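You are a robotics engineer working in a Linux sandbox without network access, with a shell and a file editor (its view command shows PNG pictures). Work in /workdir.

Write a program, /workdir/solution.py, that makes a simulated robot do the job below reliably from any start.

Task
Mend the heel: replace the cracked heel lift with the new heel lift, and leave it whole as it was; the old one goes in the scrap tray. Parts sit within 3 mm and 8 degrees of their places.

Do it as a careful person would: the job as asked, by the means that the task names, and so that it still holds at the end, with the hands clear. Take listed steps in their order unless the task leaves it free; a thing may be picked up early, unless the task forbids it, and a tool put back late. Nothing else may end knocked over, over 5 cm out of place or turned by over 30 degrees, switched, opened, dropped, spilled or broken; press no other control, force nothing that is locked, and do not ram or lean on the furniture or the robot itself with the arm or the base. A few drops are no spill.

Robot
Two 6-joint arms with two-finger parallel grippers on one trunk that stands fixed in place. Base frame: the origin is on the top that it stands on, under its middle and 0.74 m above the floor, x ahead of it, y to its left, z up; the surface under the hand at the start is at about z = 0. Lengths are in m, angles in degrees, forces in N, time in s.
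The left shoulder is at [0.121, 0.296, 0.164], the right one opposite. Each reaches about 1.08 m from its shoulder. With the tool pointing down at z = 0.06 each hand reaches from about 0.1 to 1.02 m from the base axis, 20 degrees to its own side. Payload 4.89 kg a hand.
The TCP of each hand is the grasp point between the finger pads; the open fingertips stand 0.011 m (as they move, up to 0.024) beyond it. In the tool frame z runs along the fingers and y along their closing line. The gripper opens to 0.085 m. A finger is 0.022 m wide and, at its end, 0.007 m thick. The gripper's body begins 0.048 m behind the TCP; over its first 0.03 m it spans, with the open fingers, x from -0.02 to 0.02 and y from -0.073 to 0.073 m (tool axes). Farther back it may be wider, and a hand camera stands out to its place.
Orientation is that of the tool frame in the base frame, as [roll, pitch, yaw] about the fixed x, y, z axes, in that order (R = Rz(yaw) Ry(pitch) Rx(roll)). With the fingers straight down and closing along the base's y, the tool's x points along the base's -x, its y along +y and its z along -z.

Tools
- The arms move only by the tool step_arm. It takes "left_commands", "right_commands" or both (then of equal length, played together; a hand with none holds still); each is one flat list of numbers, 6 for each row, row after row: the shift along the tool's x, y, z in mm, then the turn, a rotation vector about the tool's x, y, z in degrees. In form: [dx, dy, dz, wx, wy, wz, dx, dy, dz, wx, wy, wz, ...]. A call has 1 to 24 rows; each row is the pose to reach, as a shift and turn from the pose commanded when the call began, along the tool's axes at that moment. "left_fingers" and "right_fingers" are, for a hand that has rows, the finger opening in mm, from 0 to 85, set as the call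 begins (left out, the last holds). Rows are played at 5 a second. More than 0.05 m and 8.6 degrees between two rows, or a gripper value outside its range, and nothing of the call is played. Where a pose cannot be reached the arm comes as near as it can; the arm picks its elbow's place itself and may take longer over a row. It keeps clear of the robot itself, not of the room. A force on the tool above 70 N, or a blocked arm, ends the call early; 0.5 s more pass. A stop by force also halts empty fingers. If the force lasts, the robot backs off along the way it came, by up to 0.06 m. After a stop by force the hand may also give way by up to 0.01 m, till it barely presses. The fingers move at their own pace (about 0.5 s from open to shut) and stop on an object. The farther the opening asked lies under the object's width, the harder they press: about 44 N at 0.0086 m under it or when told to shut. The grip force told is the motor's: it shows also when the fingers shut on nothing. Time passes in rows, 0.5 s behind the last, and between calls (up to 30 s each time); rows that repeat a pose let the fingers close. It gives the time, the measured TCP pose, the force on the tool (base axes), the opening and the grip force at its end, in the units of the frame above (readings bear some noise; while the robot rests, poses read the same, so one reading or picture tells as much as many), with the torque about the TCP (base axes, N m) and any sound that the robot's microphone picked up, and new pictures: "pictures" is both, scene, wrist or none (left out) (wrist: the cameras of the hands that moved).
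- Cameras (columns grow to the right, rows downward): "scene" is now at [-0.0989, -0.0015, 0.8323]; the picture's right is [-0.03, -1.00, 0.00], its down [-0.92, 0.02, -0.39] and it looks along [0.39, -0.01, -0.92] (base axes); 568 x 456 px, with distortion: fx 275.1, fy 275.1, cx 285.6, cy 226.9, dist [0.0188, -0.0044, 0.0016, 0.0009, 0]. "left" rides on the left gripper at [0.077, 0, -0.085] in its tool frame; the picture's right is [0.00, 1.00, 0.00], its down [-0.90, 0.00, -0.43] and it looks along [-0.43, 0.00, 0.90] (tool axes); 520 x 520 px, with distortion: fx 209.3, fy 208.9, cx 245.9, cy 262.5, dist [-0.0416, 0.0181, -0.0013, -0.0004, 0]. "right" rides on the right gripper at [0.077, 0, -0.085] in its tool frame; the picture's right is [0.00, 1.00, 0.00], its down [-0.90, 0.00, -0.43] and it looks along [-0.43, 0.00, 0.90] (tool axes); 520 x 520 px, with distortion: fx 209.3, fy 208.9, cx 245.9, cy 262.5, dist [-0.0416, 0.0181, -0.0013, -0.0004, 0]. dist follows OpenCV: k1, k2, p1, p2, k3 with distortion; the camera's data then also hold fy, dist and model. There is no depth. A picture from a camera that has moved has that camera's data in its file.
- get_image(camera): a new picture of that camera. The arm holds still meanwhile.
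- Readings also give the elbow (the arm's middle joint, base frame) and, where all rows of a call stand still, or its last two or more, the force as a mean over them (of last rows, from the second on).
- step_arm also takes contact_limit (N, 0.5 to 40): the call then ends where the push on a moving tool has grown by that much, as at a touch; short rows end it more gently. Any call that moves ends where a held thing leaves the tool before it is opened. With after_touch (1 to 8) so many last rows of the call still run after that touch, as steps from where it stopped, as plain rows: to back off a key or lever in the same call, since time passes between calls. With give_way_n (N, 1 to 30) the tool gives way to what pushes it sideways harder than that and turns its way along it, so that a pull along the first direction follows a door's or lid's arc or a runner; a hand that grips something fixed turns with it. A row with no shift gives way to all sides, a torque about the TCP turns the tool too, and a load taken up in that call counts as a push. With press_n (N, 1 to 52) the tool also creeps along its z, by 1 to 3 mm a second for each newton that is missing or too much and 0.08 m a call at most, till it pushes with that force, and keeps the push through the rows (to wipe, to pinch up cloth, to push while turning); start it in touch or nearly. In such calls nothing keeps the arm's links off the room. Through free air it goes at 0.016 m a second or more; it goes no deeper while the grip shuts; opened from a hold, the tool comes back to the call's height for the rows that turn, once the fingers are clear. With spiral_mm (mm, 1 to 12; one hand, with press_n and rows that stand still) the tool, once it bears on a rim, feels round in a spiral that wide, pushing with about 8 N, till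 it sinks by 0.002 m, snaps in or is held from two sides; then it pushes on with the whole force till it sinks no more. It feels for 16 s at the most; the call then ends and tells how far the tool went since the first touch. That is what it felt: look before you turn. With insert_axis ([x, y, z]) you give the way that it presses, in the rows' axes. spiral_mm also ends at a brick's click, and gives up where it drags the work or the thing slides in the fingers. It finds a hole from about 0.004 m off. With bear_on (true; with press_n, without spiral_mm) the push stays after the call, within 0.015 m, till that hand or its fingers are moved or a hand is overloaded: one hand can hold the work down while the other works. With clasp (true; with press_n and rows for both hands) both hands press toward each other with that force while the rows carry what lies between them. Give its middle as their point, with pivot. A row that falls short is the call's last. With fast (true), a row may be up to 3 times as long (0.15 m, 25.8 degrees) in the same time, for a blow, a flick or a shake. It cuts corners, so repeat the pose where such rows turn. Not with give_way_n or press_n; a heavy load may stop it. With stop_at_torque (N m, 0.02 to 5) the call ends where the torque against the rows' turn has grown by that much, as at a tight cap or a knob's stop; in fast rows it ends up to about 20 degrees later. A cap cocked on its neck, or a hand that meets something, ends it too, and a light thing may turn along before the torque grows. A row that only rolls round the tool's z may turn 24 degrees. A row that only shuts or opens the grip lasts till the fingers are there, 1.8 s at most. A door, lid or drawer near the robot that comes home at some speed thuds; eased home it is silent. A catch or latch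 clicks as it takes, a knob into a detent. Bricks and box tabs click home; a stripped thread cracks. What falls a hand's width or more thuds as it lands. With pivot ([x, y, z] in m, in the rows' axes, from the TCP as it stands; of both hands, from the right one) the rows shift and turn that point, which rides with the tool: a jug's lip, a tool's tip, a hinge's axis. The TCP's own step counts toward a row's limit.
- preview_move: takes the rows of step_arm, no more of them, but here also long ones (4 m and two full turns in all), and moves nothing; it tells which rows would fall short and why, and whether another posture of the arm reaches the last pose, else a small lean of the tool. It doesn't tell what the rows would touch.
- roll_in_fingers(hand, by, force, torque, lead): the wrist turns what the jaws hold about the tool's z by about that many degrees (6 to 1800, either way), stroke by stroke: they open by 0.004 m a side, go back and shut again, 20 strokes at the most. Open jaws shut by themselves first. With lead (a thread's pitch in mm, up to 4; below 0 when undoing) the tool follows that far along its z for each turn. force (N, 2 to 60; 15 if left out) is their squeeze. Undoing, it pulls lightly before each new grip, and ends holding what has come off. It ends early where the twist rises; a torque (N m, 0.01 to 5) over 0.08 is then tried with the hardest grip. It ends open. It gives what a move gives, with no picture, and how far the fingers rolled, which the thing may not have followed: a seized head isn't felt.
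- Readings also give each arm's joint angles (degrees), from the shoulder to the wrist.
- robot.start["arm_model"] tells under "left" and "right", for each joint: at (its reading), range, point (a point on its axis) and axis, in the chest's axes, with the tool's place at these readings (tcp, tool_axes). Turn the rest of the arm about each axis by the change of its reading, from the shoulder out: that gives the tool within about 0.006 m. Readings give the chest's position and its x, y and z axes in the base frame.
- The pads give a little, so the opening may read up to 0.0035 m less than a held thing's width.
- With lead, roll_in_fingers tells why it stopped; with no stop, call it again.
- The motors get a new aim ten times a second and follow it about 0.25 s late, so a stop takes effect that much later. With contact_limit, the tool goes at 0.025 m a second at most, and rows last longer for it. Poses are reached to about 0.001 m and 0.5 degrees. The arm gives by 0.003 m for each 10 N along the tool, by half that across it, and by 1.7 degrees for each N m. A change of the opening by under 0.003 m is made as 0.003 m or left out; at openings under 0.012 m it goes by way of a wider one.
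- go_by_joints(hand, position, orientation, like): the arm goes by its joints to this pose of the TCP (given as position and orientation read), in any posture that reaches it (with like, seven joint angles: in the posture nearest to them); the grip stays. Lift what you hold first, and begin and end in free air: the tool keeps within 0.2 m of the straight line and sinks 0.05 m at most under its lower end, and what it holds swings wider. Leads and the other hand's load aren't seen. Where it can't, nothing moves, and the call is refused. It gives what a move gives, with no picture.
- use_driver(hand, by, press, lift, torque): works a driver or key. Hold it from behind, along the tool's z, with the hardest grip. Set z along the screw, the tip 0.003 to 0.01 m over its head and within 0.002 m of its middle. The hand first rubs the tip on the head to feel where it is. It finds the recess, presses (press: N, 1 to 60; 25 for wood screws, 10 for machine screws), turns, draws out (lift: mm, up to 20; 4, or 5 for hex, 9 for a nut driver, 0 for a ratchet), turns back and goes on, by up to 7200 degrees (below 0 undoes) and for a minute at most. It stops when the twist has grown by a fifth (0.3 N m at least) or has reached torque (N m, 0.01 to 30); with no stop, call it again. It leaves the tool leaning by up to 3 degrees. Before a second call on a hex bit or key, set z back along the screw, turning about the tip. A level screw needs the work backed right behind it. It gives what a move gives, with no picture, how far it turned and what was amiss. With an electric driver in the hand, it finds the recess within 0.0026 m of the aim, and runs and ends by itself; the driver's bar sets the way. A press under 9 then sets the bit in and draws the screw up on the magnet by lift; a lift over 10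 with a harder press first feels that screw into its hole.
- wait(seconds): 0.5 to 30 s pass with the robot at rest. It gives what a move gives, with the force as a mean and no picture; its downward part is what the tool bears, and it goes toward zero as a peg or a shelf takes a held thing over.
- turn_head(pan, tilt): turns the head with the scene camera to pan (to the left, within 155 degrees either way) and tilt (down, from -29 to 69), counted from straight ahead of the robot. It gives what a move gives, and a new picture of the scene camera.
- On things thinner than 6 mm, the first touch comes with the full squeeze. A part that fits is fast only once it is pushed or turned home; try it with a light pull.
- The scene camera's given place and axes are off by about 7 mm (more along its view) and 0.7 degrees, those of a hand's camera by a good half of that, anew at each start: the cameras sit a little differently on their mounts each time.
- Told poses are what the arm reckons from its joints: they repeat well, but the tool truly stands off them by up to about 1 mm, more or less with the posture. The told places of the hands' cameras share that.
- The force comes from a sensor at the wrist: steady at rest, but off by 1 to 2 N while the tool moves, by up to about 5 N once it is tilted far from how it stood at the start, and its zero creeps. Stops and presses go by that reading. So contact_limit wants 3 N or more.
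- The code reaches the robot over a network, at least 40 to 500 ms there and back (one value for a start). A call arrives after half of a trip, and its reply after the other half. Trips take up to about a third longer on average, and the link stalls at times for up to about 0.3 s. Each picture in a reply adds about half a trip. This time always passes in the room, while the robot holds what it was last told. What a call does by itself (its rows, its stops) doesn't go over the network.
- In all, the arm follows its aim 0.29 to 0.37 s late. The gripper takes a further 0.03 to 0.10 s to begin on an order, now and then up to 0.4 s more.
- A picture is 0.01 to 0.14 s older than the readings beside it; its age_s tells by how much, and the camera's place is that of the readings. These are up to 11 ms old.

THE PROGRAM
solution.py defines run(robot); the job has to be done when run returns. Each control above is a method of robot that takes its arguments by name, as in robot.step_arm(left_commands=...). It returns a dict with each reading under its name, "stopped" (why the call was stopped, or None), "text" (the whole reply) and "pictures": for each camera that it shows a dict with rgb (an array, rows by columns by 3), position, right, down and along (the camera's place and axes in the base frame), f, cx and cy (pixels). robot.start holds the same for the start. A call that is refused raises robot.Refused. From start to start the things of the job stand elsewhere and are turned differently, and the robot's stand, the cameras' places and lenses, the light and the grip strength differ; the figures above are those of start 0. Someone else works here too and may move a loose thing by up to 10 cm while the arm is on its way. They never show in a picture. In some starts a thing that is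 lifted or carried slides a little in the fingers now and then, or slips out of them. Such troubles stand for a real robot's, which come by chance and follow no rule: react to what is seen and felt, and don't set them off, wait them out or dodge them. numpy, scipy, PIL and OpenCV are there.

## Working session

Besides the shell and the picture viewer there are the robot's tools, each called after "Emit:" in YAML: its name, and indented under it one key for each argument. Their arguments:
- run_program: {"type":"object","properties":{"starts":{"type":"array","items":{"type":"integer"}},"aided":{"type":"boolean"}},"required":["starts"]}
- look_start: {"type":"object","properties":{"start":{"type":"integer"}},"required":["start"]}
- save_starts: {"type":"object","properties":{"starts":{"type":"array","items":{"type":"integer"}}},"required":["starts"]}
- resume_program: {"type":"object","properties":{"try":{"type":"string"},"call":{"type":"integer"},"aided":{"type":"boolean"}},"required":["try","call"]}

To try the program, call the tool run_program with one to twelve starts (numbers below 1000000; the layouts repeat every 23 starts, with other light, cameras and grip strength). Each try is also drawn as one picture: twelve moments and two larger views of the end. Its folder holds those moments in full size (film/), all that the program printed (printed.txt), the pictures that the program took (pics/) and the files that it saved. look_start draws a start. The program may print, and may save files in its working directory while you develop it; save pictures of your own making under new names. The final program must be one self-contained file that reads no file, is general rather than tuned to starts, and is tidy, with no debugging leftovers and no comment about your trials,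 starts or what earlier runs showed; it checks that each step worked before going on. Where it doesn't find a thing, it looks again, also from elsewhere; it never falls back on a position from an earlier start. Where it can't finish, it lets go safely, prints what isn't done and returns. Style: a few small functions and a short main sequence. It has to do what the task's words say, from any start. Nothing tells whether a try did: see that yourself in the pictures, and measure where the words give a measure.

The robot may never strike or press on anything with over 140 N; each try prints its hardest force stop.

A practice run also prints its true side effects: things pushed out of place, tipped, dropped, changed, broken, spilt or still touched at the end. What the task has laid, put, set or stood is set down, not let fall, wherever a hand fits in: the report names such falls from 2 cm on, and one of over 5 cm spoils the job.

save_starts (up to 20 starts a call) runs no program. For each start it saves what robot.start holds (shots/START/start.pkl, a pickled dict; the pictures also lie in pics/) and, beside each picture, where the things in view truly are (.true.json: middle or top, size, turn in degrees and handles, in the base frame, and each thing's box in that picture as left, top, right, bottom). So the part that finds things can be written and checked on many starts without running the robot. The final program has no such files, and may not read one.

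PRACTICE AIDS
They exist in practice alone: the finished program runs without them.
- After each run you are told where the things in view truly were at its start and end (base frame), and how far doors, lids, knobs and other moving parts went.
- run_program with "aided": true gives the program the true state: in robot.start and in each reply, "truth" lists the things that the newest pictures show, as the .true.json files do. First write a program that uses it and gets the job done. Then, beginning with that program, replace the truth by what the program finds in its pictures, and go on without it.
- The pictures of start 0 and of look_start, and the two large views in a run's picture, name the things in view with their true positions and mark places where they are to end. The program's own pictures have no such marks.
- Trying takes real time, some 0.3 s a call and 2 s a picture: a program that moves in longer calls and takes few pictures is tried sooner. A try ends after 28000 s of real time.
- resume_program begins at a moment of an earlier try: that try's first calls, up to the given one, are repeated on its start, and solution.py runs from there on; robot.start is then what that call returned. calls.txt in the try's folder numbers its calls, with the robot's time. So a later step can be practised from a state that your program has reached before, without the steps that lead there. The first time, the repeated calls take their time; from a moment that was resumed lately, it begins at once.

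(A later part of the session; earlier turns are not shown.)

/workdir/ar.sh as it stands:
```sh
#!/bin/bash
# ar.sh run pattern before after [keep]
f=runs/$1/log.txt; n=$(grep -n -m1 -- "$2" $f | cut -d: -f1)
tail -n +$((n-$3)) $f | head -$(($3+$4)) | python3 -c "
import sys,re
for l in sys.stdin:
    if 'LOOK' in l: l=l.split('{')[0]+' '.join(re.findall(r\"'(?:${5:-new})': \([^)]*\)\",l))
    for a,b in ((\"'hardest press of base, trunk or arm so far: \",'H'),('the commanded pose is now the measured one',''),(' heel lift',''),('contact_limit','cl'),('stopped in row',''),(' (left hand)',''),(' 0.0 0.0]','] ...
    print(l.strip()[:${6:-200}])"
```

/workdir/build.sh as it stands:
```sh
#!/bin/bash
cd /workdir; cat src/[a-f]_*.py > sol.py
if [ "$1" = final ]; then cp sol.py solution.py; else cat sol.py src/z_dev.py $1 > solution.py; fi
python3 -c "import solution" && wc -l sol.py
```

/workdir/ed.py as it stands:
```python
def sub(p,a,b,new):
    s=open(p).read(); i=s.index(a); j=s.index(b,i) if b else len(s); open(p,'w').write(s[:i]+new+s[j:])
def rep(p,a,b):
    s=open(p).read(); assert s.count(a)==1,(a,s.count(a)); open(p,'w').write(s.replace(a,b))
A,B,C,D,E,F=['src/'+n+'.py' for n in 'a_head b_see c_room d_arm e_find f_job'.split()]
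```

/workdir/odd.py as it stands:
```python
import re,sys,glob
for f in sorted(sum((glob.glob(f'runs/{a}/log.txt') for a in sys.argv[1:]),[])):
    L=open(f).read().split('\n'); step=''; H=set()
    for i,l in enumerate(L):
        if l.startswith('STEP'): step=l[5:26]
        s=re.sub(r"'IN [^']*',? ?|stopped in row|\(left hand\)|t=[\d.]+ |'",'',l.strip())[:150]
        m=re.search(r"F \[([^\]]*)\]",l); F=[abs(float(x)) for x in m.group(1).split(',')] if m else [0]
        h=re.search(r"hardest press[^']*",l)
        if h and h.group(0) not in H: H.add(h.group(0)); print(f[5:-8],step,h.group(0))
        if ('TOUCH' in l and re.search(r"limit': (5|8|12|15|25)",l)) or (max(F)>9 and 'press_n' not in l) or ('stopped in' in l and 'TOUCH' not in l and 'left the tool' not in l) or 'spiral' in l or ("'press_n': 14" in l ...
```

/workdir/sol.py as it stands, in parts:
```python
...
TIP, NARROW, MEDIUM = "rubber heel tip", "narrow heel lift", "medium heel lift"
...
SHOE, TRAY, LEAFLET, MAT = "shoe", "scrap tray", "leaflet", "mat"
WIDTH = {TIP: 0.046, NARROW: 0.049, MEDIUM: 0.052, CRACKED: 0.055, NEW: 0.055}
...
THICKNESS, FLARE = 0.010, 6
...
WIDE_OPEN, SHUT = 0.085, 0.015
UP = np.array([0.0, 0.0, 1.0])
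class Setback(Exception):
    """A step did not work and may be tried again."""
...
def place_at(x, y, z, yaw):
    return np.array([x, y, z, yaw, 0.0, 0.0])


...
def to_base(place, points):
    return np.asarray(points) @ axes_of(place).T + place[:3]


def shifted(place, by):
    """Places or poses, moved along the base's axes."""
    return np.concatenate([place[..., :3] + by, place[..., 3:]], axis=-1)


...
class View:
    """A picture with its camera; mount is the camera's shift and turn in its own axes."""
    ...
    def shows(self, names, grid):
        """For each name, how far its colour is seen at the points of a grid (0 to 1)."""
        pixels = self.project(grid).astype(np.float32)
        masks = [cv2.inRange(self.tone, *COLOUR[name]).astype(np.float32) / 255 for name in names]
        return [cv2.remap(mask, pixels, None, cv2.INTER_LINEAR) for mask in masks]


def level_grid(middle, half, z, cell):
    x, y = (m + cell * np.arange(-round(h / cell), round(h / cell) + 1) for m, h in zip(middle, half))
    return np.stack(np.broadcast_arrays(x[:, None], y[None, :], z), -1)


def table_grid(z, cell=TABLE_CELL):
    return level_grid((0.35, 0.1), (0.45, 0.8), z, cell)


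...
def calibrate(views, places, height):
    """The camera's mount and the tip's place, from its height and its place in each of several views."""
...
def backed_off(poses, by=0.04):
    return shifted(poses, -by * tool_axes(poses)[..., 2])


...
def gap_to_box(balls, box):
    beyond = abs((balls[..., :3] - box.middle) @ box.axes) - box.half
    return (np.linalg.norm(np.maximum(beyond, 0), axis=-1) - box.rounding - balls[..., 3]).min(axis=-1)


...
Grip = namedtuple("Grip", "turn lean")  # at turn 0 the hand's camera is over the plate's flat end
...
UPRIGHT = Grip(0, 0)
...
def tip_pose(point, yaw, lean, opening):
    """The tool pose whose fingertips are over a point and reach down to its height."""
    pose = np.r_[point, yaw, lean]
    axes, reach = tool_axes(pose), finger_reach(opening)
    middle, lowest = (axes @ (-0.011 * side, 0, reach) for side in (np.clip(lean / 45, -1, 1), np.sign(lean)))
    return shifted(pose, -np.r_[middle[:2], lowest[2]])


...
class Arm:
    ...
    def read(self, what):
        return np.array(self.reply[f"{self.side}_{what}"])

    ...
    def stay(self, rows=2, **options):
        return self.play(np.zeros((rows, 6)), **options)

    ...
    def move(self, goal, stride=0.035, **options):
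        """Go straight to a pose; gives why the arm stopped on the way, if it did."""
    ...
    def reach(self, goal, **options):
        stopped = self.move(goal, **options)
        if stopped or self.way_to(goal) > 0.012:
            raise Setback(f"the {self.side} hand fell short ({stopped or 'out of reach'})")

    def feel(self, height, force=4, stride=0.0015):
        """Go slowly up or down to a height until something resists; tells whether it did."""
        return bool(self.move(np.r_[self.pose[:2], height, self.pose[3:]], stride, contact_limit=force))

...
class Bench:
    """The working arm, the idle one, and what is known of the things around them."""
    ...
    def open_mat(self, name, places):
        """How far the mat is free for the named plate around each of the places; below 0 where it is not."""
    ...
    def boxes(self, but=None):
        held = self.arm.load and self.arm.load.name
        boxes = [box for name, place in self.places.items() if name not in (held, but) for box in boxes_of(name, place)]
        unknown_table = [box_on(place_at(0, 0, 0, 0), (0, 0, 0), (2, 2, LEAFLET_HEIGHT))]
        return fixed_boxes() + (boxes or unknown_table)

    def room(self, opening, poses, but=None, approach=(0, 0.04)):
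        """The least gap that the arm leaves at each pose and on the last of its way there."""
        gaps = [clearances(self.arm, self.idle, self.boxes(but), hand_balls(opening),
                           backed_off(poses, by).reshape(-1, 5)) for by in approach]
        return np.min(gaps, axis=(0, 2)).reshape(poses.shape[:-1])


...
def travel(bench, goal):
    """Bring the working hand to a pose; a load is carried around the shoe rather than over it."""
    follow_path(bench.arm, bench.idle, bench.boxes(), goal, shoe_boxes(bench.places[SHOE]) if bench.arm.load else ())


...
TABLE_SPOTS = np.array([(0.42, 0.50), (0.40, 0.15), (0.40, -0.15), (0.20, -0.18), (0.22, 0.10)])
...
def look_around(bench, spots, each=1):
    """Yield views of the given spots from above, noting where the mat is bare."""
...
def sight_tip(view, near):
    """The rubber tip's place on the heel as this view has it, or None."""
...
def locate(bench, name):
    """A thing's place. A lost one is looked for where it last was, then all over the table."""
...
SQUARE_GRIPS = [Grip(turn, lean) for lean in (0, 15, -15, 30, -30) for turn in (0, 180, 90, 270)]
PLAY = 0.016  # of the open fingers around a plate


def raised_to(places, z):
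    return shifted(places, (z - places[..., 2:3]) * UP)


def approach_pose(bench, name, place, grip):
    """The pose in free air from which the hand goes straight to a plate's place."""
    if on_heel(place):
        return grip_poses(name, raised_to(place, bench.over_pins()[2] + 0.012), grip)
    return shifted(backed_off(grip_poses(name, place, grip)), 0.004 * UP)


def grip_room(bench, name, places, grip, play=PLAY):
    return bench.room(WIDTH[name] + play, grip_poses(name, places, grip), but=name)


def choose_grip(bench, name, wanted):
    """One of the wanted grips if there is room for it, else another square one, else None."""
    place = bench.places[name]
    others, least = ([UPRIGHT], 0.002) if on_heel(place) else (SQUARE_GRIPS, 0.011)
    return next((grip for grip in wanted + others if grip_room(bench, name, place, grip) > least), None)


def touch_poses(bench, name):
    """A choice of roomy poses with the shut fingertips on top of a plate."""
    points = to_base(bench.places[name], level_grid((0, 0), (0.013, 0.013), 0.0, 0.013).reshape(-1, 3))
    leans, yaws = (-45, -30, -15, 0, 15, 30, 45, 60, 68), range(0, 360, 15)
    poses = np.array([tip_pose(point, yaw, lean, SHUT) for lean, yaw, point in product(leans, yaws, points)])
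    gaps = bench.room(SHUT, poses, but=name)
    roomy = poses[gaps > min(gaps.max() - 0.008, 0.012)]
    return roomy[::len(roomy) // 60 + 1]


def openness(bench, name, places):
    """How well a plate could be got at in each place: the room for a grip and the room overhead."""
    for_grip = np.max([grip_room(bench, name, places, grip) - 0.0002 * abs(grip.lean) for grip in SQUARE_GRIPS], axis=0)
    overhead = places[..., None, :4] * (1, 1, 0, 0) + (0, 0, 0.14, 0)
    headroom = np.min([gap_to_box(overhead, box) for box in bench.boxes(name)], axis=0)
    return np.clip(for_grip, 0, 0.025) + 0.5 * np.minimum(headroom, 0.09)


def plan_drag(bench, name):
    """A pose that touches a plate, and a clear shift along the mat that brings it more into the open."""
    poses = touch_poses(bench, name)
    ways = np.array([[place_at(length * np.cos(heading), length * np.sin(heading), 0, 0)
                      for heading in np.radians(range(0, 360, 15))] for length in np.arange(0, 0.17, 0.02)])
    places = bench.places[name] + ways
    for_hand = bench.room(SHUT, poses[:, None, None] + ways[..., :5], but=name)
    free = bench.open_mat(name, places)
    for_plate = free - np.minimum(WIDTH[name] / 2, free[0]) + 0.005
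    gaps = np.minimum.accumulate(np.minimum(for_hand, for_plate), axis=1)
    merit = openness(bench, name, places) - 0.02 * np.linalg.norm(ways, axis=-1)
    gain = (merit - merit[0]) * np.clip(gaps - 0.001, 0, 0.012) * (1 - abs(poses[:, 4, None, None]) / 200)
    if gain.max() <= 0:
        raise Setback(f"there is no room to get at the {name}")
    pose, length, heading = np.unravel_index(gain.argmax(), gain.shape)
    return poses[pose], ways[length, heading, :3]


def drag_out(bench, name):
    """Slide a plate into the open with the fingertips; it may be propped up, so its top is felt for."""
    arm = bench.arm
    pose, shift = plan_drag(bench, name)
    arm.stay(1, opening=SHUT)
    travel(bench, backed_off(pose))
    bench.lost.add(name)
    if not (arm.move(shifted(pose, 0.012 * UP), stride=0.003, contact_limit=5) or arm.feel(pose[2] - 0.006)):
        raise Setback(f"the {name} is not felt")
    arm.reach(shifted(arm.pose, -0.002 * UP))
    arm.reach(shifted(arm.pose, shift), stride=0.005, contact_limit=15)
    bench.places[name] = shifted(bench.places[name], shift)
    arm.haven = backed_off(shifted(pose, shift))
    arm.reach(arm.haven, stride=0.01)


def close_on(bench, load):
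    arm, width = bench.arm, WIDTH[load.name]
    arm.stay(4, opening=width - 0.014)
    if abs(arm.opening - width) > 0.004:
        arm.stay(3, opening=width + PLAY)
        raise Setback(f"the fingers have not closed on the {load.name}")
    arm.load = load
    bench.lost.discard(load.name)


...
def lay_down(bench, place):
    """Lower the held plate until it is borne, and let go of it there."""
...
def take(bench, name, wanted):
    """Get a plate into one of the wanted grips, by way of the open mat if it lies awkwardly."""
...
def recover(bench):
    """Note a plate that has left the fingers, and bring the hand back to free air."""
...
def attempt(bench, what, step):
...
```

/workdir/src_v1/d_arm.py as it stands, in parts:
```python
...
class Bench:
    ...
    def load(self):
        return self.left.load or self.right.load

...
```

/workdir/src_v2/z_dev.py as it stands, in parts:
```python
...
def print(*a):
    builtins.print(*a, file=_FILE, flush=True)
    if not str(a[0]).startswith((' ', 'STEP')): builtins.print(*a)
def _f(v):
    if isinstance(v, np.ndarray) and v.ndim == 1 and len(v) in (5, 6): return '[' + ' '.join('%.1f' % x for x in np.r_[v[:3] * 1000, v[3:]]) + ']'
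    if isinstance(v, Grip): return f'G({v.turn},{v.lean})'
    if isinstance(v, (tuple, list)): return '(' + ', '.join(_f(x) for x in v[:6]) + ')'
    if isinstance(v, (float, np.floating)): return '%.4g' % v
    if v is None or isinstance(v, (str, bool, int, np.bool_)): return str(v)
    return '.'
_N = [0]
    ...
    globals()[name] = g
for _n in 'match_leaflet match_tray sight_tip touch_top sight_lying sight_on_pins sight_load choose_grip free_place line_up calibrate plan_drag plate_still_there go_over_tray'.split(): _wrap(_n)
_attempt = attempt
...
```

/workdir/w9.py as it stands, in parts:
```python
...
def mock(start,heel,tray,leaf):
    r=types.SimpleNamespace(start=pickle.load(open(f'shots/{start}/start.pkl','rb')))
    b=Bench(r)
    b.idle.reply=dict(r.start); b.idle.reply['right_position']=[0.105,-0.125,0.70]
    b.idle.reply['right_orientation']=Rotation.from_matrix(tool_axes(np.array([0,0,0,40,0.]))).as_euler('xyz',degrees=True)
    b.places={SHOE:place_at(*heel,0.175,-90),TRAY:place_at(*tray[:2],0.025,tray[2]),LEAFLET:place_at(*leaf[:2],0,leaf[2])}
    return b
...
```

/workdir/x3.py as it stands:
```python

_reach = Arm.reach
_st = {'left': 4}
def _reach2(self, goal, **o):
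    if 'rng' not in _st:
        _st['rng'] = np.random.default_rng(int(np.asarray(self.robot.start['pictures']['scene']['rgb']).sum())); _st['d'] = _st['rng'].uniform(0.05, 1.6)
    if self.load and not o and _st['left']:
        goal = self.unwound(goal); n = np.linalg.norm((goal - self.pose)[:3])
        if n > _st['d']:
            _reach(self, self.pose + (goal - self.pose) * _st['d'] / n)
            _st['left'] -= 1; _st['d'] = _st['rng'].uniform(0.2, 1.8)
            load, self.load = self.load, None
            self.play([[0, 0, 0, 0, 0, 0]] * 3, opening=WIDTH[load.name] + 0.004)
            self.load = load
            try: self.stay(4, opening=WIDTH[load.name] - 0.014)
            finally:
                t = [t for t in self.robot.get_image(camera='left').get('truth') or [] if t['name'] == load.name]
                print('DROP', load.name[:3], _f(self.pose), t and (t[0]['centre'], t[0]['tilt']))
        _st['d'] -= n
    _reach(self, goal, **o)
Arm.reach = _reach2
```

```bash
cd /workdir && rm -rf src_v3 && cp -r src src_v3 && python3 - <<'E'
from ed import *
rep(F,'''PLAY = 0.016  # of the open fingers around a plate
''','''PLAY = 0.016  # of the open fingers around a plate
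SLIDE_HEADINGS, SLIDE_LEANS = range(0, 360, 15), (-45, -30, -15, 0, 15, 30, 45, 60, 68)
''')
s=open(F).read()
a=s.index('def touch_poses'); b=s.index('def openness'); c=s.index('def plan_drag'); d=s.index('def close_on')
s=s[:a]+'''def drag_poses(bench, name):
    """For each heading (columns), a choice of roomy poses with the shut fingertips on top of a plate."""
    points = to_base(bench.places[name], level_grid((0, 0), (0.013, 0.013), 0.0, 0.013).reshape(-1, 3))
    poses = np.array([tip_pose(point, yaw, lean, SHUT)
                      for lean, yaw, point in product(SLIDE_LEANS, SLIDE_HEADINGS, points)])
    gaps = bench.room(SHUT, poses, but=name)
    roomy = poses[gaps > min(gaps.max() - 0.008, 0.012)]
    return np.repeat(roomy[::len(roomy) // 60 + 1, None], len(SLIDE_HEADINGS), axis=1)


def push_poses(bench, name):
    """For each heading (columns), poses with the shut fingertips just above the mat behind a plate."""
    behind = {heading: to_base(place_at(*bench.places[name][:2], 0.002, heading), (-0.05, 0, 0))
              for heading in SLIDE_HEADINGS}
    return np.array([[tip_pose(point, heading + turn, lean, SHUT) for heading, point in behind.items()]
                     for lean, turn in product(SLIDE_LEANS, (0, 70, 90, 110, 180, 250, 270, 290))])


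'''+s[b:c]+'''def plan_slide(bench, name, poses):
    """One of the poses, and a clear shift from there along the mat that brings a plate more into the open."""
    ways = np.array([[place_at(length * np.cos(heading), length * np.sin(heading), 0, 0)
                      for heading in np.radians(SLIDE_HEADINGS)] for length in np.arange(0, 0.17, 0.02)])
    places = bench.places[name] + ways
    for_hand = bench.room(SHUT, poses[:, None] + ways[..., :5], but=name)
    free = bench.open_mat(name, places)
    for_plate = free - np.minimum(WIDTH[name] / 2, free[0]) + 0.005
    gaps = np.minimum.accumulate(np.minimum(for_hand, for_plate), axis=1)
    merit = openness(bench, name, places) - 0.02 * np.linalg.norm(ways, axis=-1)
    gain = (merit - merit[0]) * np.clip(gaps - 0.001, 0, 0.012) * (1 - abs(poses[:, None, :, 4]) / 200)
    if gain.max() <= 0:
        raise Setback(f"there is no room to get at the {name}")
    choice, length, heading = np.unravel_index(gain.argmax(), gain.shape)
    return poses[choice, heading], ways[length, heading, :3]


def slide_out(bench, name):
    """Slide a plate into the open: a lift is dragged by its top, the rubber tip clings to the mat and is pushed."""
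    arm, pushing = bench.arm, name == TIP
    pose, shift = plan_slide(bench, name, (push_poses if pushing else drag_poses)(bench, name))
    arm.stay(1, opening=SHUT)
    travel(bench, backed_off(pose))
    bench.lost.add(name)
    if not (arm.move(shifted(pose, 0.012 * UP), stride=0.003, contact_limit=5) or arm.feel(pose[2] - 0.006)):
        raise Setback(f"the {name} is not felt")
    arm.reach(shifted(arm.pose, (0.002 if pushing else -0.002) * UP))
    arm.reach(shifted(arm.pose, shift), stride=0.005, contact_limit=15)
    bench.places[name] = shifted(bench.places[name], shift)
    arm.haven = backed_off(shifted(pose, shift))
    arm.reach(arm.haven, stride=0.01)


'''+s[d:]
s=s.replace('drag_out(bench, name)','slide_out(bench, name)')
open(F,'w').write(s)
E
sed -i 's/plan_drag/plan_slide/' src/z_dev.py; grep -n "drag" x3.py odd.py; ./build.sh
cat > w10.py <<'E'
import sys
from w9 import *
b=mock(9,(0.28,0.16),(0.293,-0.16,116),(0.55,0.244,-69))
L=pickle.load(open('runs/020_start55/log.pkl','rb'))
for e in L[:5]+L[13:14]: b.bare=np.maximum(b.bare,View(e['pic'],e['mount']).shows([MAT],table_grid(0.0))[0])
b.bare[np.linalg.norm(table_grid(0.0)-(0.112,-0.073,0),axis=-1)<0.04]=1
spots=[(0.183,0.166),(0.22,0.14),(0.22,0.08),(0.27,0.05),(0.28,0.0),(0.28,0.215),(0.35,0.14),(0.34,0.07),(0.41,0.4),(0.06,0.09),(0.0,0.095),(0.06,0.29),(0.16,0.34),(0.18,0.42),(0.1,0.02),(0.25,0.2)]
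for x,y in spots[int(sys.argv[1])::2]:
    b.places[TIP]=place_at(x,y,0.01,-90); out=[]; t=time.time()
    for i in range(5):
        g=choose_grip(b,TIP,[UPRIGHT])
        if g: out.append(tuple(g)); break
        try: pose,sh=plan_slide(b,TIP,push_poses(b,TIP))
        except Setback as e: out.append('STUCK'); break
        out.append((pose[3:].tolist(),np.round(sh[:2]*1000).tolist(), round(1000*float(b.room(SHUT,pose))))); b.places[TIP]=shifted(b.places[TIP],sh)
    print((x,y),out,'%.0fs'%(time.time()-t),flush=True)
E
(OMP_NUM_THREADS=1 python3 w10.py 0 > o1 &  OMP_NUM_THREADS=1 python3 w10.py 1 > o2; wait); cat o1 o2 | grep -v before
```

```text
1250 sol.py
(0.183, 0.166) [([215.0, 30.0], [-21.0, 77.0], 6), (180, 15)] 4s
(0.22, 0.08) ['STUCK'] 3s
(0.28, 0.0) ['STUCK'] 3s
(0.35, 0.14) [(90, -30)] 0s
(0.41, 0.4) ['STUCK'] 3s
(0.0, 0.095) [([305.0, -15.0], [77.0, 21.0], 6), (270, 15)] 3s
(0.16, 0.34) [([510.0, -30.0], [-30.0, -52.0], 3), (180, 30)] 3s
(0.1, 0.02) [([590.0, -30.0], [40.0, -69.0], 2), (180, 15)] 3s
(0.22, 0.14) [([180.0, 45.0], [0.0, 20.0], 3), ([180.0, 60.0], [0.0, 40.0], 6), ([420.0, 60.0], [-40.0, -69.0], 11), (270, -15)] 10s
(0.27, 0.05) ['STUCK'] 3s
(0.28, 0.215) [([235.0, -45.0], [-116.0, 31.0], 8), (180, 15)] 3s
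(0.34, 0.07) [([170.0, -45.0], [20.0, 35.0], 3), (90, -30)] 3s
(0.06, 0.09) [([250.0, -15.0], [80.0, 0.0], 7), (0, 0)] 3s
(0.06, 0.29) [(0, -30)] 0s
(0.18, 0.42) [(90, -30)] 0s
(0.25, 0.2) [([430.0, 60.0], [-60.0, 0.0], 8), ([215.0, 30.0], [-16.0, 58.0], 6), (180, 15)] 6s
```

```bash
cd /workdir && cat > w11.py <<'E'
import sys
from w9 import *
import sol
b=mock(9,(0.28,0.16),(0.293,-0.16,116),(0.55,0.244,-69))
L=pickle.load(open('runs/020_start55/log.pkl','rb'))
for e in L[:5]+L[13:14]+L[16:17]: b.bare=np.maximum(b.bare,View(e['pic'],e['mount']).shows([MAT],table_grid(0.0))[0])
b.bare[np.linalg.norm(table_grid(0.0)-(0.112,-0.073,0),axis=-1)<0.04]=1
fn={'push':push_poses,'drag':drag_poses}[sys.argv[1]]
for x in np.arange(0.42,-0.05,-0.035):
    row=''
    for y in np.arange(0.44,-0.1,-0.035):
        p=b.places[TIP]=place_at(x,y,0.01,-90)
        solid=min(gap_to_box(np.array([[x,y,0.005,0.023]]),bx) for bx in b.boxes(TIP))<0 or np.hypot(x-0.06,y-0.42)<0.1
        c='X'
        if solid: c=' '
        else:
          for i in range(5):
            if choose_grip(b,TIP,[UPRIGHT]): c='.1234'[i]; break
            try: pose,sh=plan_slide(b,TIP,fn(b,TIP))
            except Setback as e: c='#' if i==0 else '%'; break
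            b.places[TIP]=shifted(b.places[TIP],sh)
        row+=c+' '
    print('%5.2f'%x,row,flush=True)
E
(OMP_NUM_THREADS=1 python3 w11.py push > o1 &  OMP_NUM_THREADS=1 python3 w11.py drag > o2; wait); paste o1 o2 | grep -v before
```

```text
 0.42           . . . . . . . . . . . 	 0.42           . . . . . . . . . . . 
 0.39 1   1 . . . . . . . . . . . . . 	 0.39 1   1 . . . . . . . . . . . . . 
 0.35 . . . . . . . . . . . . . . . 1 	 0.35 . . . . . . . . . . . . . . . 1 
 0.32 . . . . . . 1         # 2 1 1   	 0.32 . . . . . . 1         1 1 1 1   
 0.28 . . . . . 1 1         # # 3 %   	 0.28 . . . . . 1 1         2 1 1 1   
 0.25 . . . . . 1 1         # 3 3 1   	 0.25 . . . . . 1 1         1 1 1 1   
 0.21 . . . . . . 1 1 2 . . 2 2 2 . 1 	 0.21 . . . . . . 1 1 1 . . 1 1 1 . 1 
 0.18 1 1 1 . . 1 1 1 1 . . 1 1 . . . 	 0.18 1 1 1 . . 1 1 1 1 . . 1 1 . . . 
 0.14       1 . . . . . . . . 1 1 . . 	 0.14       1 . . . . . . . . 1 1 . . 
 0.11         . . . . . . . 2 1 1 . . 	 0.11         . . . . . . . 1 1 1 . . 
 0.07         . . . . . . . 2     1 . 	 0.07         . . . . . . . 1     1 . 
 0.04         . . . . . . 1         . 	 0.04         . . . . . . 1         . 
 0.00       1 . . . . . . .           	 0.00       1 . . . . . . .           
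-0.03     1 1 1 . . . . . .         # 	-0.03     1 1 1 . . . . . .         1 
```

```bash
cd /workdir && cat > x4.py <<'E'

def _stress(robot):
    b = Bench(robot); arm = b.arm
    b.places = {SHOE: place_at(0.2805, 0.16, 0.175, -90), TRAY: place_at(0.293, -0.16, 0.025, 116), LEAFLET: place_at(0.55, 0.244, 0, -69)}
    arm.mount = np.array(MOUNT)
    list(look_around(b, TABLE_SPOTS))
    b.places[TIP] = place_at(0.18, 0.16, 0.01, -90); b.lost.add(TIP)
    def get(b): take(b, TIP, [UPRIGHT])
    n = _N[0]; print("first", attempt(b, "take", get), _N[0] - n)
    for tx, ty, yaw in [(0.22, 0.17, -60), (0.28, 0.22, 20), (0.06, 0.095, -90), (0.17, 0.35, 140), (0.21, 0.06, -135), (0.335, 0.04, 50), (0.0, 0.10, 30), (0.24, 0.02, 0)]:
        T = place_at(tx, ty, 0.01, yaw); best = (-1, None)
        for length in (0.04, 0.07, 0.1):
            for h in range(0, 360, 15):
                d = np.array([np.cos(np.radians(h)), np.sin(np.radians(h)), 0]); S = shifted(T, -length * d)
                g = max(SQUARE_GRIPS[:4], key=lambda g: grip_room(b, TIP, S, g))
                if grip_room(b, TIP, S, g) < 0.012 or b.open_mat(TIP, S[None])[0] < 0.04: continue
                poses = np.array([tip_pose(np.r_[S[:2], 0.003] - 0.05 * d, h + t, l, SHUT) for l in SLIDE_LEANS for t in (0, 90, 180, 270)])
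                gaps = np.min([b.room(SHUT, shifted(poses, k * d), but=TIP) for k in np.linspace(0, length + 0.012, 4)], axis=0)
                if min(gaps.max(), 0.012) - 0.02 * length > best[0]: best = (min(gaps.max(), 0.012) - 0.02 * length, (S, g, poses[gaps.argmax()], d * (length + 0.012)))
        if best[0] < 0.002: print("cannot stage", tx, ty); continue
        S, g, pose, shift = best[1]
        def stage(b):
            take(b, TIP, [g]); travel(b, approach_pose(b, TIP, S, g)); lay_down(b, S)
        if not attempt(b, "stage", stage): break
        try:
            arm.stay(1, opening=SHUT); travel(b, backed_off(pose)); arm.reach(pose, stride=0.005, contact_limit=8)
            arm.reach(shifted(pose, shift), stride=0.005, contact_limit=10); arm.haven = backed_off(shifted(pose, shift)); arm.reach(arm.haven)
        except Setback as e: print("staging:", e)
        b.places[TIP] = T; b.lost.add(TIP); recover(b)
        p = locate(b, TIP); n = _N[0]; direct = choose_grip(b, TIP, [UPRIGHT])
        ok = attempt(b, "take", get); print("target", tx, ty, "at", _f(p), "direct", direct, "ok", ok, _N[0] - n)
        if not ok: break
_run = _stress
E
python3 - <<'E' >> x4.py
import cv2, numpy as np, json
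from sol import *
d='runs/024_start80463/pics/'; V=[];P=[]
for n in ('019','022','024','027','029','032','034','037'):
    im=cv2.imread(d+n+'_left.png'); j=json.load(open(d+n+'_left.json'))
    pic={k:(np.array(v) if isinstance(v,list) else v) for k,v in j.items()}; pic['rgb']=im[...,::-1]
    v=View(pic); p=sight_tip(v,place_at(0.28,0.16,0.175,-90))
    if p is not None: V.append(v);P.append(p)
m,h=calibrate(V,P,0.1753); print('MOUNT =',np.round(m,5).tolist(),'#',len(V),h)
E
tail -2 x4.py; sed -i '${/^ /d}' x4.py; ./build.sh x4.py
```

```text
MOUNT = [0.00269, 0.00288, 0.00335, 0.29839, -0.03002, -0.0426] # 8 [  0.27946112   0.16055309   0.1753     -90.004554     0.
   0.        ]
1250 sol.py
```

Emit:
resume_program:
  try: "024_start80463"
  call: 160
  aided: true

```text
start 80463: the program crashed; ended at 374 s after 12 calls; force stops 0; side effects: none; picture: runs/029_start80463/film.png
truly, at the start (base frame, m): new heel lift middle [0.112, -0.073, 0.005], turned 145.0 degrees; medium heel lift middle [0.28, 0.16, 0.15], turned -90.0 degrees; narrow heel lift middle [0.28, 0.16, 0.16], turned -90.0 degrees; rubber heel tip middle [0.28, 0.16, 0.17], turned -90.0 degrees; cracked heel lift middle [0.28, 0.16, 0.14], turned -90.0 degrees; heel scrap top [0.293, -0.16, 0.004], turned 116.0 degrees; leaflet middle [0.55, 0.244, 0.133], turned -69.0 degrees; scrap tray middle [0.293, -0.16, 0.013], turned 116.0 degrees
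truly, at the end (base frame, m): new heel lift middle [0.28, 0.159, 0.14], turned -90.0 degrees; medium heel lift middle [0.28, 0.16, 0.15], turned -90.0 degrees; narrow heel lift middle [0.28, 0.159, 0.16], turned -90.0 degrees; rubber heel tip middle [0.183, 0.166, 0.005], turned -92.0 degrees; cracked heel lift middle [0.293, -0.161, 0.009], turned -110.0 degrees; heel scrap top [0.293, -0.16, 0.004], turned 116.0 degrees; scrap tray middle [0.293, -0.16, 0.013], turned 116.0 degrees
Traceback (most recent call last):
  File "solution.py", line 1305, in run
    try: _run(robot)
         ~~~~^^^^^^^
  File "solution.py", line 1315, in _stress
    n = _N[0]; print("first", attempt(b, "take", get), _N[0] - n)
                              ~~~~~~~^^^^^^^^^^^^^^^^
  File "solution.py", line 1302, in attempt
    print('STEP', what); return _attempt(bench, what, step)
                                ~~~~~~~~^^^^^^^^^^^^^^^^^^^
  File "solution.py", line 1233, in attempt
    step(bench)
    ~~~~^^^^^^^
  File "solution.py", line 1314, in get
    def get(b): take(b, TIP, [UPRIGHT])
                ~~~~^^^^^^^^^^^^^^^^^^^
  File "solution.py", line 1058, in take
    locate(bench, name)
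    ~~~~~~^^^^^^^^^^^^^
  File "solution.py", line 853, in locate
    found = best_of([found, sight_anywhere(bench, view, name)])
                            ~~~~~~~~~~~~~~^^^^^^^^^^^^^^^^^^^
  File "solution.py", line 842, in sight_anywhere
    lying = sight_lying(bench, view, name, table_grid(THICKNESS / 2, 0.003))
  File "solution.py", line 1295, in g
    t = _time.process_time(); out = fn(*a, **k); t = _time.process_time() - t
                                    ~~^^^^^^^^^
  File "solution.py", line 821, in sight_lying
    taken = [bench.places[other] for other in WIDTH.keys() - bench.lost - {name}]
             ~~~~~~~~~~~~^^^^^^^
KeyError: 'new heel lift'
```

```bash
cd /workdir && sed -i 's/^    arm.mount = np.array(MOUNT)/    arm.mount = np.array(MOUNT); b.places.update({n: b.seat(n) for n in (NEW, MEDIUM, NARROW)}); b.places[CRACKED] = place_at(0.293, -0.16, 0.014, -110)/' x4.py && ./build.sh x4.py
```

```text
1250 sol.py
```

Emit:
resume_program:
  try: "024_start80463"
  call: 160
  aided: true

```text
start 80463: the program ran to its end; ended at 3590 s after 1352 calls; force stops 0; side effects: none; picture: runs/030_start80463/film.png
truly, at the start (base frame, m): new heel lift middle [0.112, -0.073, 0.005], turned 145.0 degrees; medium heel lift middle [0.28, 0.16, 0.15], turned -90.0 degrees; narrow heel lift middle [0.28, 0.16, 0.16], turned -90.0 degrees; rubber heel tip middle [0.28, 0.16, 0.17], turned -90.0 degrees; cracked heel lift middle [0.28, 0.16, 0.14], turned -90.0 degrees; heel scrap top [0.293, -0.16, 0.004], turned 116.0 degrees; leaflet middle [0.55, 0.244, 0.133], turned -69.0 degrees; scrap tray middle [0.293, -0.16, 0.013], turned 116.0 degrees
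truly, at the end (base frame, m): new heel lift middle [0.28, 0.159, 0.14], turned -90.0 degrees; medium heel lift middle [0.28, 0.16, 0.15], turned -90.0 degrees; narrow heel lift middle [0.28, 0.159, 0.16], turned -90.0 degrees; rubber heel tip middle [0.205, 0.167, 0.005], turned -62.0 degrees; cracked heel lift middle [0.293, -0.161, 0.009], turned -110.0 degrees; heel scrap top [0.293, -0.16, 0.004], turned 116.0 degrees; leaflet middle [0.55, 0.244, 0.133], turned -69.0 degrees; scrap tray middle [0.293, -0.16, 0.013], turned 116.0 degrees
take: the left hand fell short (stopped in row 12 (left hand): the force on the tool changed by as much as was asked; the commanded pose now lies on the row's line, as far along as the tool got)
first True 50
staging: the left hand fell short (stopped in row 17 (left hand): the force on the tool changed by as much as was asked; the commanded pose now lies on the row's line, as far along as the tool got)
take: the rubber heel tip cannot be gripped as needed
take: the rubber heel tip cannot be gripped as needed
take: the rubber heel tip cannot be gripped as needed
take: the rubber heel tip cannot be gripped as needed
take: the rubber heel tip cannot be gripped as needed
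take: the rubber heel tip cannot be gripped as needed
take: the rubber heel tip cannot be gripped as needed
target 0.22 0.17 at [204.4 167.2 10.0 -60.4 0.0 0.0] direct None ok False 1269
```

```bash
cd /workdir && ./ar.sh 030_start80463 plan_slide 3 24 rub 150; echo ...; grep "plan_slide" runs/030_start80463/log.txt | cut -c1-110 | sed -n 1,8p; ./ar.sh 030_start80463 staging 4 26 rub 150
```

```text
#12 LOOK 5 rub: (183, 166, 5, -92.0, 0)
sight_lying rubber heel tip -> (0.9814, [182.4 166.3 10.0 -89.8])
choose_grip rubber heel tip (G(0,0)) -> None
plan_slide rubber heel tip -> ([190.5 114.6 28.7 215.0 30.0], .) (3.8s)
#13 l t=379.1 [123.2 103.7 240.4 45.0 -0.2] F [0.8, -0.1, 0.1] o 0.0148
#14 l t=383.1 [100.6 199.3 239.6 -50.0 14.7] F [0.6, -0.7, 0.9] o 0.0148
#15 l t=392.8 [173.3 103.9 63.3 -144.9 30.2] F [0.9, 0.4, -0.2] o 0.0148 {cl: 12}
#16 l t=396.0 [191.0 114.1 40.5 -144.9 29.8] F [1.2, -0.3, -0.5] o 0.0148 {cl: 5}
#17 l t=399.4 [190.4 113.6 26.9 -145.0 29.8] F [1.0, 0.3, 0.3] o 0.0148 {cl: 4} [ 12: TOUCH]
#18 l t=400.6 [190.4 113.9 28.9 -145.0 29.8] F [0.8, 0.1, -0.2] o 0.0148
#19 l t=405.1 [170.0 191.1 29.0 -145.1 29.8] F [1.4, -2.6, 3.2] o 0.016 {cl: 15}
#20 l t=406.9 [153.6 180.8 63.3 -145.1 29.7] F [1.2, 0.4, -0.2] o 0.0148
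#21 l t=409.3 [161.1 242.5 240.3 -145.1 0.2] F [0.4, 0.0, 0.1] o 0.0148
#22 LOOK 6 rub: (173, 219, 5, -92.0, 0)
sight_lying rubber heel tip -> (0.9437, [172.2 220.2 10.0 -92.1])
choose_grip rubber heel tip (G(0,0)) -> None
plan_slide rubber heel tip -> ([182.7 259.3 27.1 435.0 -45.0], .) (3.8s)
#23 l t=415.6 [161.2 242.6 240.3 -145.1 0.1] F [0.2, 0.0, -0.5] o 0.0148
#24 l t=420.2 [190.9 49.4 338.8 -35.1 -22.4] F [0.4, 0.9, -0.6] o 0.0148
#25 l t=424.7 [173.0 232.3 54.7 75.4 -44.9] F [1.7, -1.2, 0.2] o 0.0148
#26 l t=428.0 [183.2 259.1 39.2 75.0 -44.8] F [1.1, -1.1, 0.0] o 0.0148 {cl: 5}
#27 l t=431.4 [182.8 259.3 25.3 74.9 -44.8] F [1.2, -1.1, 1.0] o 0.0148 {cl: 4} [ 12: TOUCH]
#28 l t=432.6 [182.8 259.1 27.3 74.9 -44.8] F [1.2, -0.3, -0.1] o 0.0148
#29 l t=436.0 [171.6 217.4 28.0 74.9 -45.4] F [1.5, -1.2, 0.1] o 0.0148 {cl: 15} [ 12: TOUCH]
take: the left hand fell short ( 12: the force on the tool changed by as much as was asked; the commanded pose now lies on the rows line, as far along
#30 l t=438.5 [175.4 231.6 54.4 74.8 -44.8] F [1.2, -1.0, -0.2] o 0.0148 {cl: 25}
#31 l t=440.8 [101.0 200.5 240.7 74.7 -22.2] F [1.2, -0.3, -0.1] o 0.0148
...
   plan_slide rubber heel tip -> ([190.5 114.6 28.7 215.0 30.0], .) (3.8s)
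   plan_slide rubber heel tip -> ([182.7 259.3 27.1 435.0 -45.0], .) (3.8s)
   plan_slide rubber heel tip -> ([188.0 150.7 28.5 390.0 -15.0], .) (3.5s)
   plan_slide rubber heel tip -> ([237.3 224.0 23.8 420.0 60.0], .) (3.7s)
   plan_slide rubber heel tip -> ([237.3 224.8 23.8 420.0 60.0], .) (3.5s)
   plan_slide rubber heel tip -> ([237.4 224.6 23.8 420.0 60.0], .) (3.4s)
   plan_slide rubber heel tip -> ([237.3 224.5 23.8 420.0 60.0], .) (3.6s)
   plan_slide rubber heel tip -> ([237.3 224.5 23.8 420.0 60.0], .) (3.7s)
#77 l t=548.6 [152.6 152.0 67.7 29.7 0.2] F [0.4, 0.5, 0.2] o 0.0144
#78 l t=550.5 [92.4 135.2 67.9 15.3 -15.2] F [0.5, 0.4, -0.3] o 0.0144
#79 l t=553.2 [101.0 138.3 29.7 14.9 -15.1] F [0.9, 0.4, 0.3] o 0.0144 {cl: 8}
#80 l t=557.5 [169.0 156.9 28.6 14.9 -14.6] F [0.1, 0.4, 0.1] o 0.0144 {cl: 10} [ 17: TOUCH]
staging: the left hand fell short ( 17: the force on the tool changed by as much as was asked; the commanded pose now lies on the rows line, as far al
#81 l t=562.1 [90.7 134.9 67.5 14.8 -15.2] F [0.6, 0.6, 0.1] o 0.0144 {cl: 25}
#82 l t=564.4 [141.8 150.1 240.8 15.0 -0.1] F [0.5, 0.5, 0.3] o 0.0144
#83 LOOK 12 rub: (205, 167, 5, -62.0, 0)
sight_lying rubber heel tip -> (0.8672, [204.4 167.2 10.0 -60.4])
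choose_grip rubber heel tip (G(0,0)) -> None
STEP take
choose_grip rubber heel tip (G(0,0)) -> None
plan_slide rubber heel tip -> ([237.3 224.0 23.8 420.0 60.0], .) (3.7s)
#84 l t=570.5 [141.9 150.0 240.7 15.0 -0.1] F [0.5, 0.6, 0.3] o 0.0144
#85 l t=573.9 [306.8 344.9 103.3 59.9 60.2] F [-1.4, 0.4, -1.4] o 0.0144
#86 l t=575.9 [254.7 253.8 44.2 60.3 59.8] F [-1.1, 0.8, -1.1] o 0.0144
#87 l t=579.3 [237.3 224.8 35.0 60.2 59.8] F [-1.2, 0.4, -0.5] o 0.0144 {cl: 5}
#88 l t=582.7 [236.7 224.5 21.9 60.2 59.9] F [-1.6, 0.6, -0.5] o 0.0144 {cl: 4} [ 12: TOUCH]
#89 l t=584.0 [238.0 224.4 23.8 60.1 59.8] F [-1.1, 0.7, -1.2] o 0.0144
#90 l t=586.1 [227.4 207.1 23.4 60.1 59.8] F [-0.7, 0.4, -1.1] o 0.0144 {cl: 15}
#91 l t=587.9 [244.3 236.6 44.6 59.9 60.0] F [-1.6, 0.3, -0.9] o 0.0144
#92 l t=590.0 [296.6 326.6 103.7 59.7 60.0] F [-1.5, 0.5, -0.9] o 0.0144
#93 l t=592.4 [280.3 200.5 240.3 60.1 30.0] F [-0.3, 0.8, -0.3] o 0.0144
#94 l t=594.5 [194.8 150.2 240.9 59.8 0.2] F [1.0, 0.6, 0.4] o 0.0144
#95 LOOK 13 rub: (205, 167, 5, -62.0, 0)
sight_lying rubber heel tip -> (0.9074, [204.5 167.9 10.0 -60.4])
choose_grip rubber heel tip (G(0,0)) -> None
plan_slide rubber heel tip -> ([237.3 224.8 23.8 420.0 60.0], .) (3.5s)
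#96 l t=600.4 [194.9 150.3 240.8 59.8 0.3] F [0.7, 0.4, 0.5] o 0.0144
#97 l t=602.7 [280.0 199.7 240.0 60.2 30.2] F [-0.3, 0.8, -0.4] o 0.0144
```

```bash
cd /workdir && python3 - <<'E'
from ed import *
rep(F,'''    """For each heading (columns), poses with the shut fingertips just above the mat behind a plate."""''',
'''    """For each heading (columns), poses with a fingertip's flat side just above the mat behind a plate."""''')
rep(F,'(0, 70, 90, 110, 180, 250, 270, 290)','(70, 90, 110, 250, 270, 290)')
rep(F,'''def plan_slide(bench, name, poses):
    """One of the poses, and a clear shift from there along the mat that brings a plate more into the open."""
    ways = np.array([[place_at(length * np.cos(heading), length * np.sin(heading), 0, 0)
                      for heading in np.radians(SLIDE_HEADINGS)] for length in np.arange(0, 0.17, 0.02)])
    places = bench.places[name] + ways
''','''def plan_slide(bench, name, poses, lag):
    """One of the poses, and a clear shift from it that brings a plate, following with a lag, more into the open."""
    directions = np.array([place_at(np.cos(heading), np.sin(heading), 0, 0) for heading in np.radians(SLIDE_HEADINGS)])
    lengths = np.arange(0, 0.17, 0.02)[:, None, None]
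    ways, places = lengths * directions, bench.places[name] + np.maximum(lengths - lag, 0) * directions
''')
rep(F,'''    pose, shift = plan_slide(bench, name, (push_poses if pushing else drag_poses)(bench, name))
''','''    poses, lag = (push_poses(bench, name), 0.02) if pushing else (drag_poses(bench, name), 0.0)
    pose, shift = plan_slide(bench, name, poses, lag)
''')
E
sed -i 's/plan_slide(b,TIP,fn(b,TIP))/plan_slide(b,TIP,fn(b,TIP),0.02)/; s/shifted(b.places\[TIP\],sh)/shifted(b.places[TIP],sh*(1-0.02\/np.linalg.norm(sh)))/; s/for x in np.arange(0.42,-0.05,-0.035):/for x in np.arange(0.42,-0.05,-0.035)[int(sys.argv[2])::2]:/' w11.py
sed -i 's/for t in (0, 90, 180, 270)\])/for t in (90, 270)])/' x4.py; ./build.sh x4.py; awk 'length>120' sol.py
(OMP_NUM_THREADS=1 python3 w11.py push 0 > o1 &  OMP_NUM_THREADS=1 python3 w11.py push 1 > o2; wait); cat o1 o2 | grep -v before | sort -gr
```

```text
1251 sol.py
 0.42           . . . . . . . . . . . 
 0.39 1   1 . . . . . . . . . . . . . 
 0.35 . . . . . . . . . . . . . . . 1 
 0.32 . . . . . . 1         # 3 1 3   
 0.28 . . . . . 1 1         # # # %   
 0.25 . . . . . 1 1         # 4 % 2   
 0.21 . . . . . . 1 3 # . . % 1 2 . 1 
 0.18 1 1 1 . . 1 1 1 1 . . 1 1 . . . 
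 0.14       1 . . . . . . . . % 1 . . 
 0.11         . . . . . . . 1 1 2 . . 
 0.07         . . . . . . . 2     1 . 
 0.04         . . . . . . 1         . 
 0.00       1 . . . . . . .           
-0.03     1 1 1 . . . . . .         # 
```

```bash
cd /workdir && cat > w12.py <<'E'
from w9 import *
b=mock(9,(0.28,0.16),(0.293,-0.16,116),(0.55,0.244,-69))
base=np.array([tip_pose((0,0,0.002),yaw,lean,0.05) for lean in (-45,-30,-15,0,15,30,45,60,68) for yaw in range(0,360,15)])
for x in np.arange(0.42,-0.05,-0.035):
    row=''; row2=''
    for y in np.arange(0.44,-0.1,-0.035):
        p=b.places[TIP]=place_at(x,y,0.01,-90)
        solid=min(gap_to_box(np.array([[x,y,0.005,0.023]]),bx) for bx in b.boxes(TIP))<0 or np.hypot(x-0.06,y-0.42)<0.1
        if solid: c=d='   '
        elif choose_grip(b,TIP,[UPRIGHT]): c=d='  .'
        else:
            c='%3d'%(1000*b.room(0.07,shifted(base,(x,y,0)),but=TIP).max())
            d='%3d'%(1000*max(grip_room(b,TIP,p,Grip(t,l)) for t in (0,90,180,270) for l in (-45,-30,-15,0,15,30,45,60,68)))
        row+=c; row2+=d
    print('%5.2f'%x,row,' |',row2,flush=True)
E
python3 w12.py | grep -v before
```

```text
 0.42                  .  .  .  .  .  .  .  .  .  .  .  |                  .  .  .  .  .  .  .  .  .  .  .
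 0.39  27    16  .  .  .  .  .  .  .  .  .  .  .  .  .  |   2     7  .  .  .  .  .  .  .  .  .  .  .  .  .
 0.35   .  .  .  .  .  .  .  .  .  .  .  .  .  .  . 18  |   .  .  .  .  .  .  .  .  .  .  .  .  .  .  .  0
 0.32   .  .  .  .  .  . 31              9  9  9  9     |   .  .  .  .  .  . 10             -1 10 10  5   
 0.28   .  .  .  .  . 38 27             -8 -8 -7  9     |   .  .  .  .  . 17  6            -11-17 -5  0   
 0.25   .  .  .  .  . 35 19             -3  6  6  8     |   .  .  .  .  . -1-13            -11-20 -5 -2   
 0.21   .  .  .  .  .  . 15  7  9  .  . 10 11 10  . 17  |   .  .  .  .  .  . -8-22  2  .  . -3 -3  3  .  5
 0.18  19 17 26  .  . 29 31 29 37  .  . 21 21  .  .  .  |  18 11 10  .  .  7  7 -1  6  .  .  8 21  .  .  .
 0.14           11  .  .  .  .  .  .  .  . 15 26  .  .  |            6  .  .  .  .  .  .  .  . 10 25  .  .
 0.11               .  .  .  .  .  .  . 14 11 15  .  .  |               .  .  .  .  .  .  .  3 -9  0  .  .
 0.07               .  .  .  .  .  .  .  7       10  .  |               .  .  .  .  .  .  . -2       -3  .
 0.04               .  .  .  .  .  . 16              .  |               .  .  .  .  .  . -2              .
 0.00           10  .  .  .  .  .  .  .                 |           -5  .  .  .  .  .  .  .               
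-0.03        10 28 38  .  .  .  .  .  .              0  |         3 10 22  .  .  .  .  .  .            -15
```

```bash
cd /workdir && cp src_v3/f_job.py src/f_job.py && python3 - <<'E'
from ed import *
s=open(F).read()
a=s.index('def touch_poses'); b=s.index('def openness'); c=s.index('def drag_out'); d=s.index('def close_on')
s=s[:a]+'''def touch_poses(bench, name, opening):
    """A choice of roomy poses with the fingertips shut on top of a plate, or open around it."""
    on_top, around = level_grid((0, 0), (0.013, 0.013), 0.0, 0.013).reshape(-1, 3), [(0.005, 0, 0.002 - THICKNESS)]
    points = to_base(bench.places[name], on_top if opening == SHUT else around)
    poses = np.array([tip_pose(point, yaw, lean, min(opening, WIDTH[name])) for lean, yaw, point in
                      product((-45, -30, -15, 0, 15, 30, 45, 60, 68), range(0, 360, 15), points)])
    gaps = bench.room(opening, poses, but=name)
    roomy = poses[gaps > min(gaps.max() - 0.008, 0.012)]
    return roomy[::len(roomy) // 60 + 1]


'''+s[b:c]+'''def bear_on(arm, pose):
    """Feel for the top of a plate, which may be propped up, and bear on it; tells whether it is there."""
    felt = arm.move(shifted(pose, 0.012 * UP), stride=0.003, contact_limit=5) or arm.feel(pose[2] - 0.006)
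    arm.reach(shifted(arm.pose, -0.002 * UP))
    return felt


def pinch(arm, pose):
    """Take the rubber tip between the fingertips, just clear of the mat; tells whether it is there."""
    arm.reach(pose, stride=0.005, contact_limit=8)
    arm.stay(4, opening=WIDTH[TIP] - 0.014)
    arm.reach(shifted(arm.pose, 0.002 * UP))
    return arm.opening > WIDTH[TIP] - 0.008


def drag_out(bench, name):
    """Slide a plate into the open: a lift by its top, the rubber tip, which clings to the mat, in a pinch."""
    arm, (catch, opening) = bench.arm, (pinch, 0.07) if name == TIP else (bear_on, SHUT)
    pose, shift = plan_drag(bench, name, opening)
    arm.stay(1, opening=opening)
    travel(bench, backed_off(pose))
    bench.lost.add(name)
    arrived = catch(arm, pose) and not arm.move(shifted(arm.pose, shift), stride=0.005, contact_limit=15)
    arm.stay(3, opening=opening)
    arm.haven = backed_off(raised_to(arm.pose, max(arm.pose[2], pose[2])))
    arm.reach(arm.haven, stride=0.01)
    if not arrived:
        raise Setback(f"the {name} has not come into the open")
    bench.places[name] = shifted(bench.places[name], shift)


'''+s[d:]
open(F,'w').write(s)
rep(F,'def plan_drag(bench, name):','def plan_drag(bench, name, opening):')
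rep(F,'poses = touch_poses(bench, name)\n','poses = touch_poses(bench, name, opening)\n')
rep(F,'for_hand = bench.room(SHUT,','for_hand = bench.room(opening,')
rep(F,'''    arm, (catch, opening) = bench.arm, (pinch, 0.07) if name == TIP else (bear_on, SHUT)
''','''    arm = bench.arm
    catch, opening = (pinch, 0.07) if name == TIP else (bear_on, SHUT)
''')
s=open('x4.py').read()
s=s.replace('''poses = np.array([tip_pose(np.r_[S[:2], 0.003] - 0.05 * d, h + t, l, SHUT) for l in SLIDE_LEANS for t in (90, 270)])''','''poses = np.array([tip_pose(to_base(S, (0.005, 0, -0.008)), t, l, 0.046) for l in (-45, -30, 0, 30, 45, 60, 68) for t in range(0, 360, 15)])''')
s=s.replace('b.room(SHUT, shifted(poses, k * d), but=TIP) for k in np.linspace(0, length + 0.012, 4)','b.room(0.07, shifted(poses, k * d), but=TIP) for k in np.linspace(0, length, 4)').replace('d * (length + 0.012)','d * length')
s=s.replace('arm.stay(1, opening=SHUT); travel(b, backed_off(pose)); arm.reach(pose, stride=0.005, contact_limit=8)','arm.stay(1, opening=0.07); travel(b, backed_off(pose)); print("stage pinch", _f(pose), pinch(arm, pose), arm.opening)')
s=s.replace('arm.reach(shifted(pose, shift), stride=0.005, contact_limit=10); arm.haven = backed_off(shifted(pose, shift))','arm.move(shifted(arm.pose, shift), stride=0.005, contact_limit=10); arm.stay(3, opening=0.07); arm.haven = backed_off(arm.pose)')
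s=s.replace('(0.04, 0.07, 0.1)','(0.04, 0.08, 0.13)')
open('x4.py','w').write(s)
E
sed -i 's/plan_slide/plan_drag pinch/' src/z_dev.py; ./build.sh x4.py; awk 'length>120' sol.py
```

```text
1259 sol.py
```

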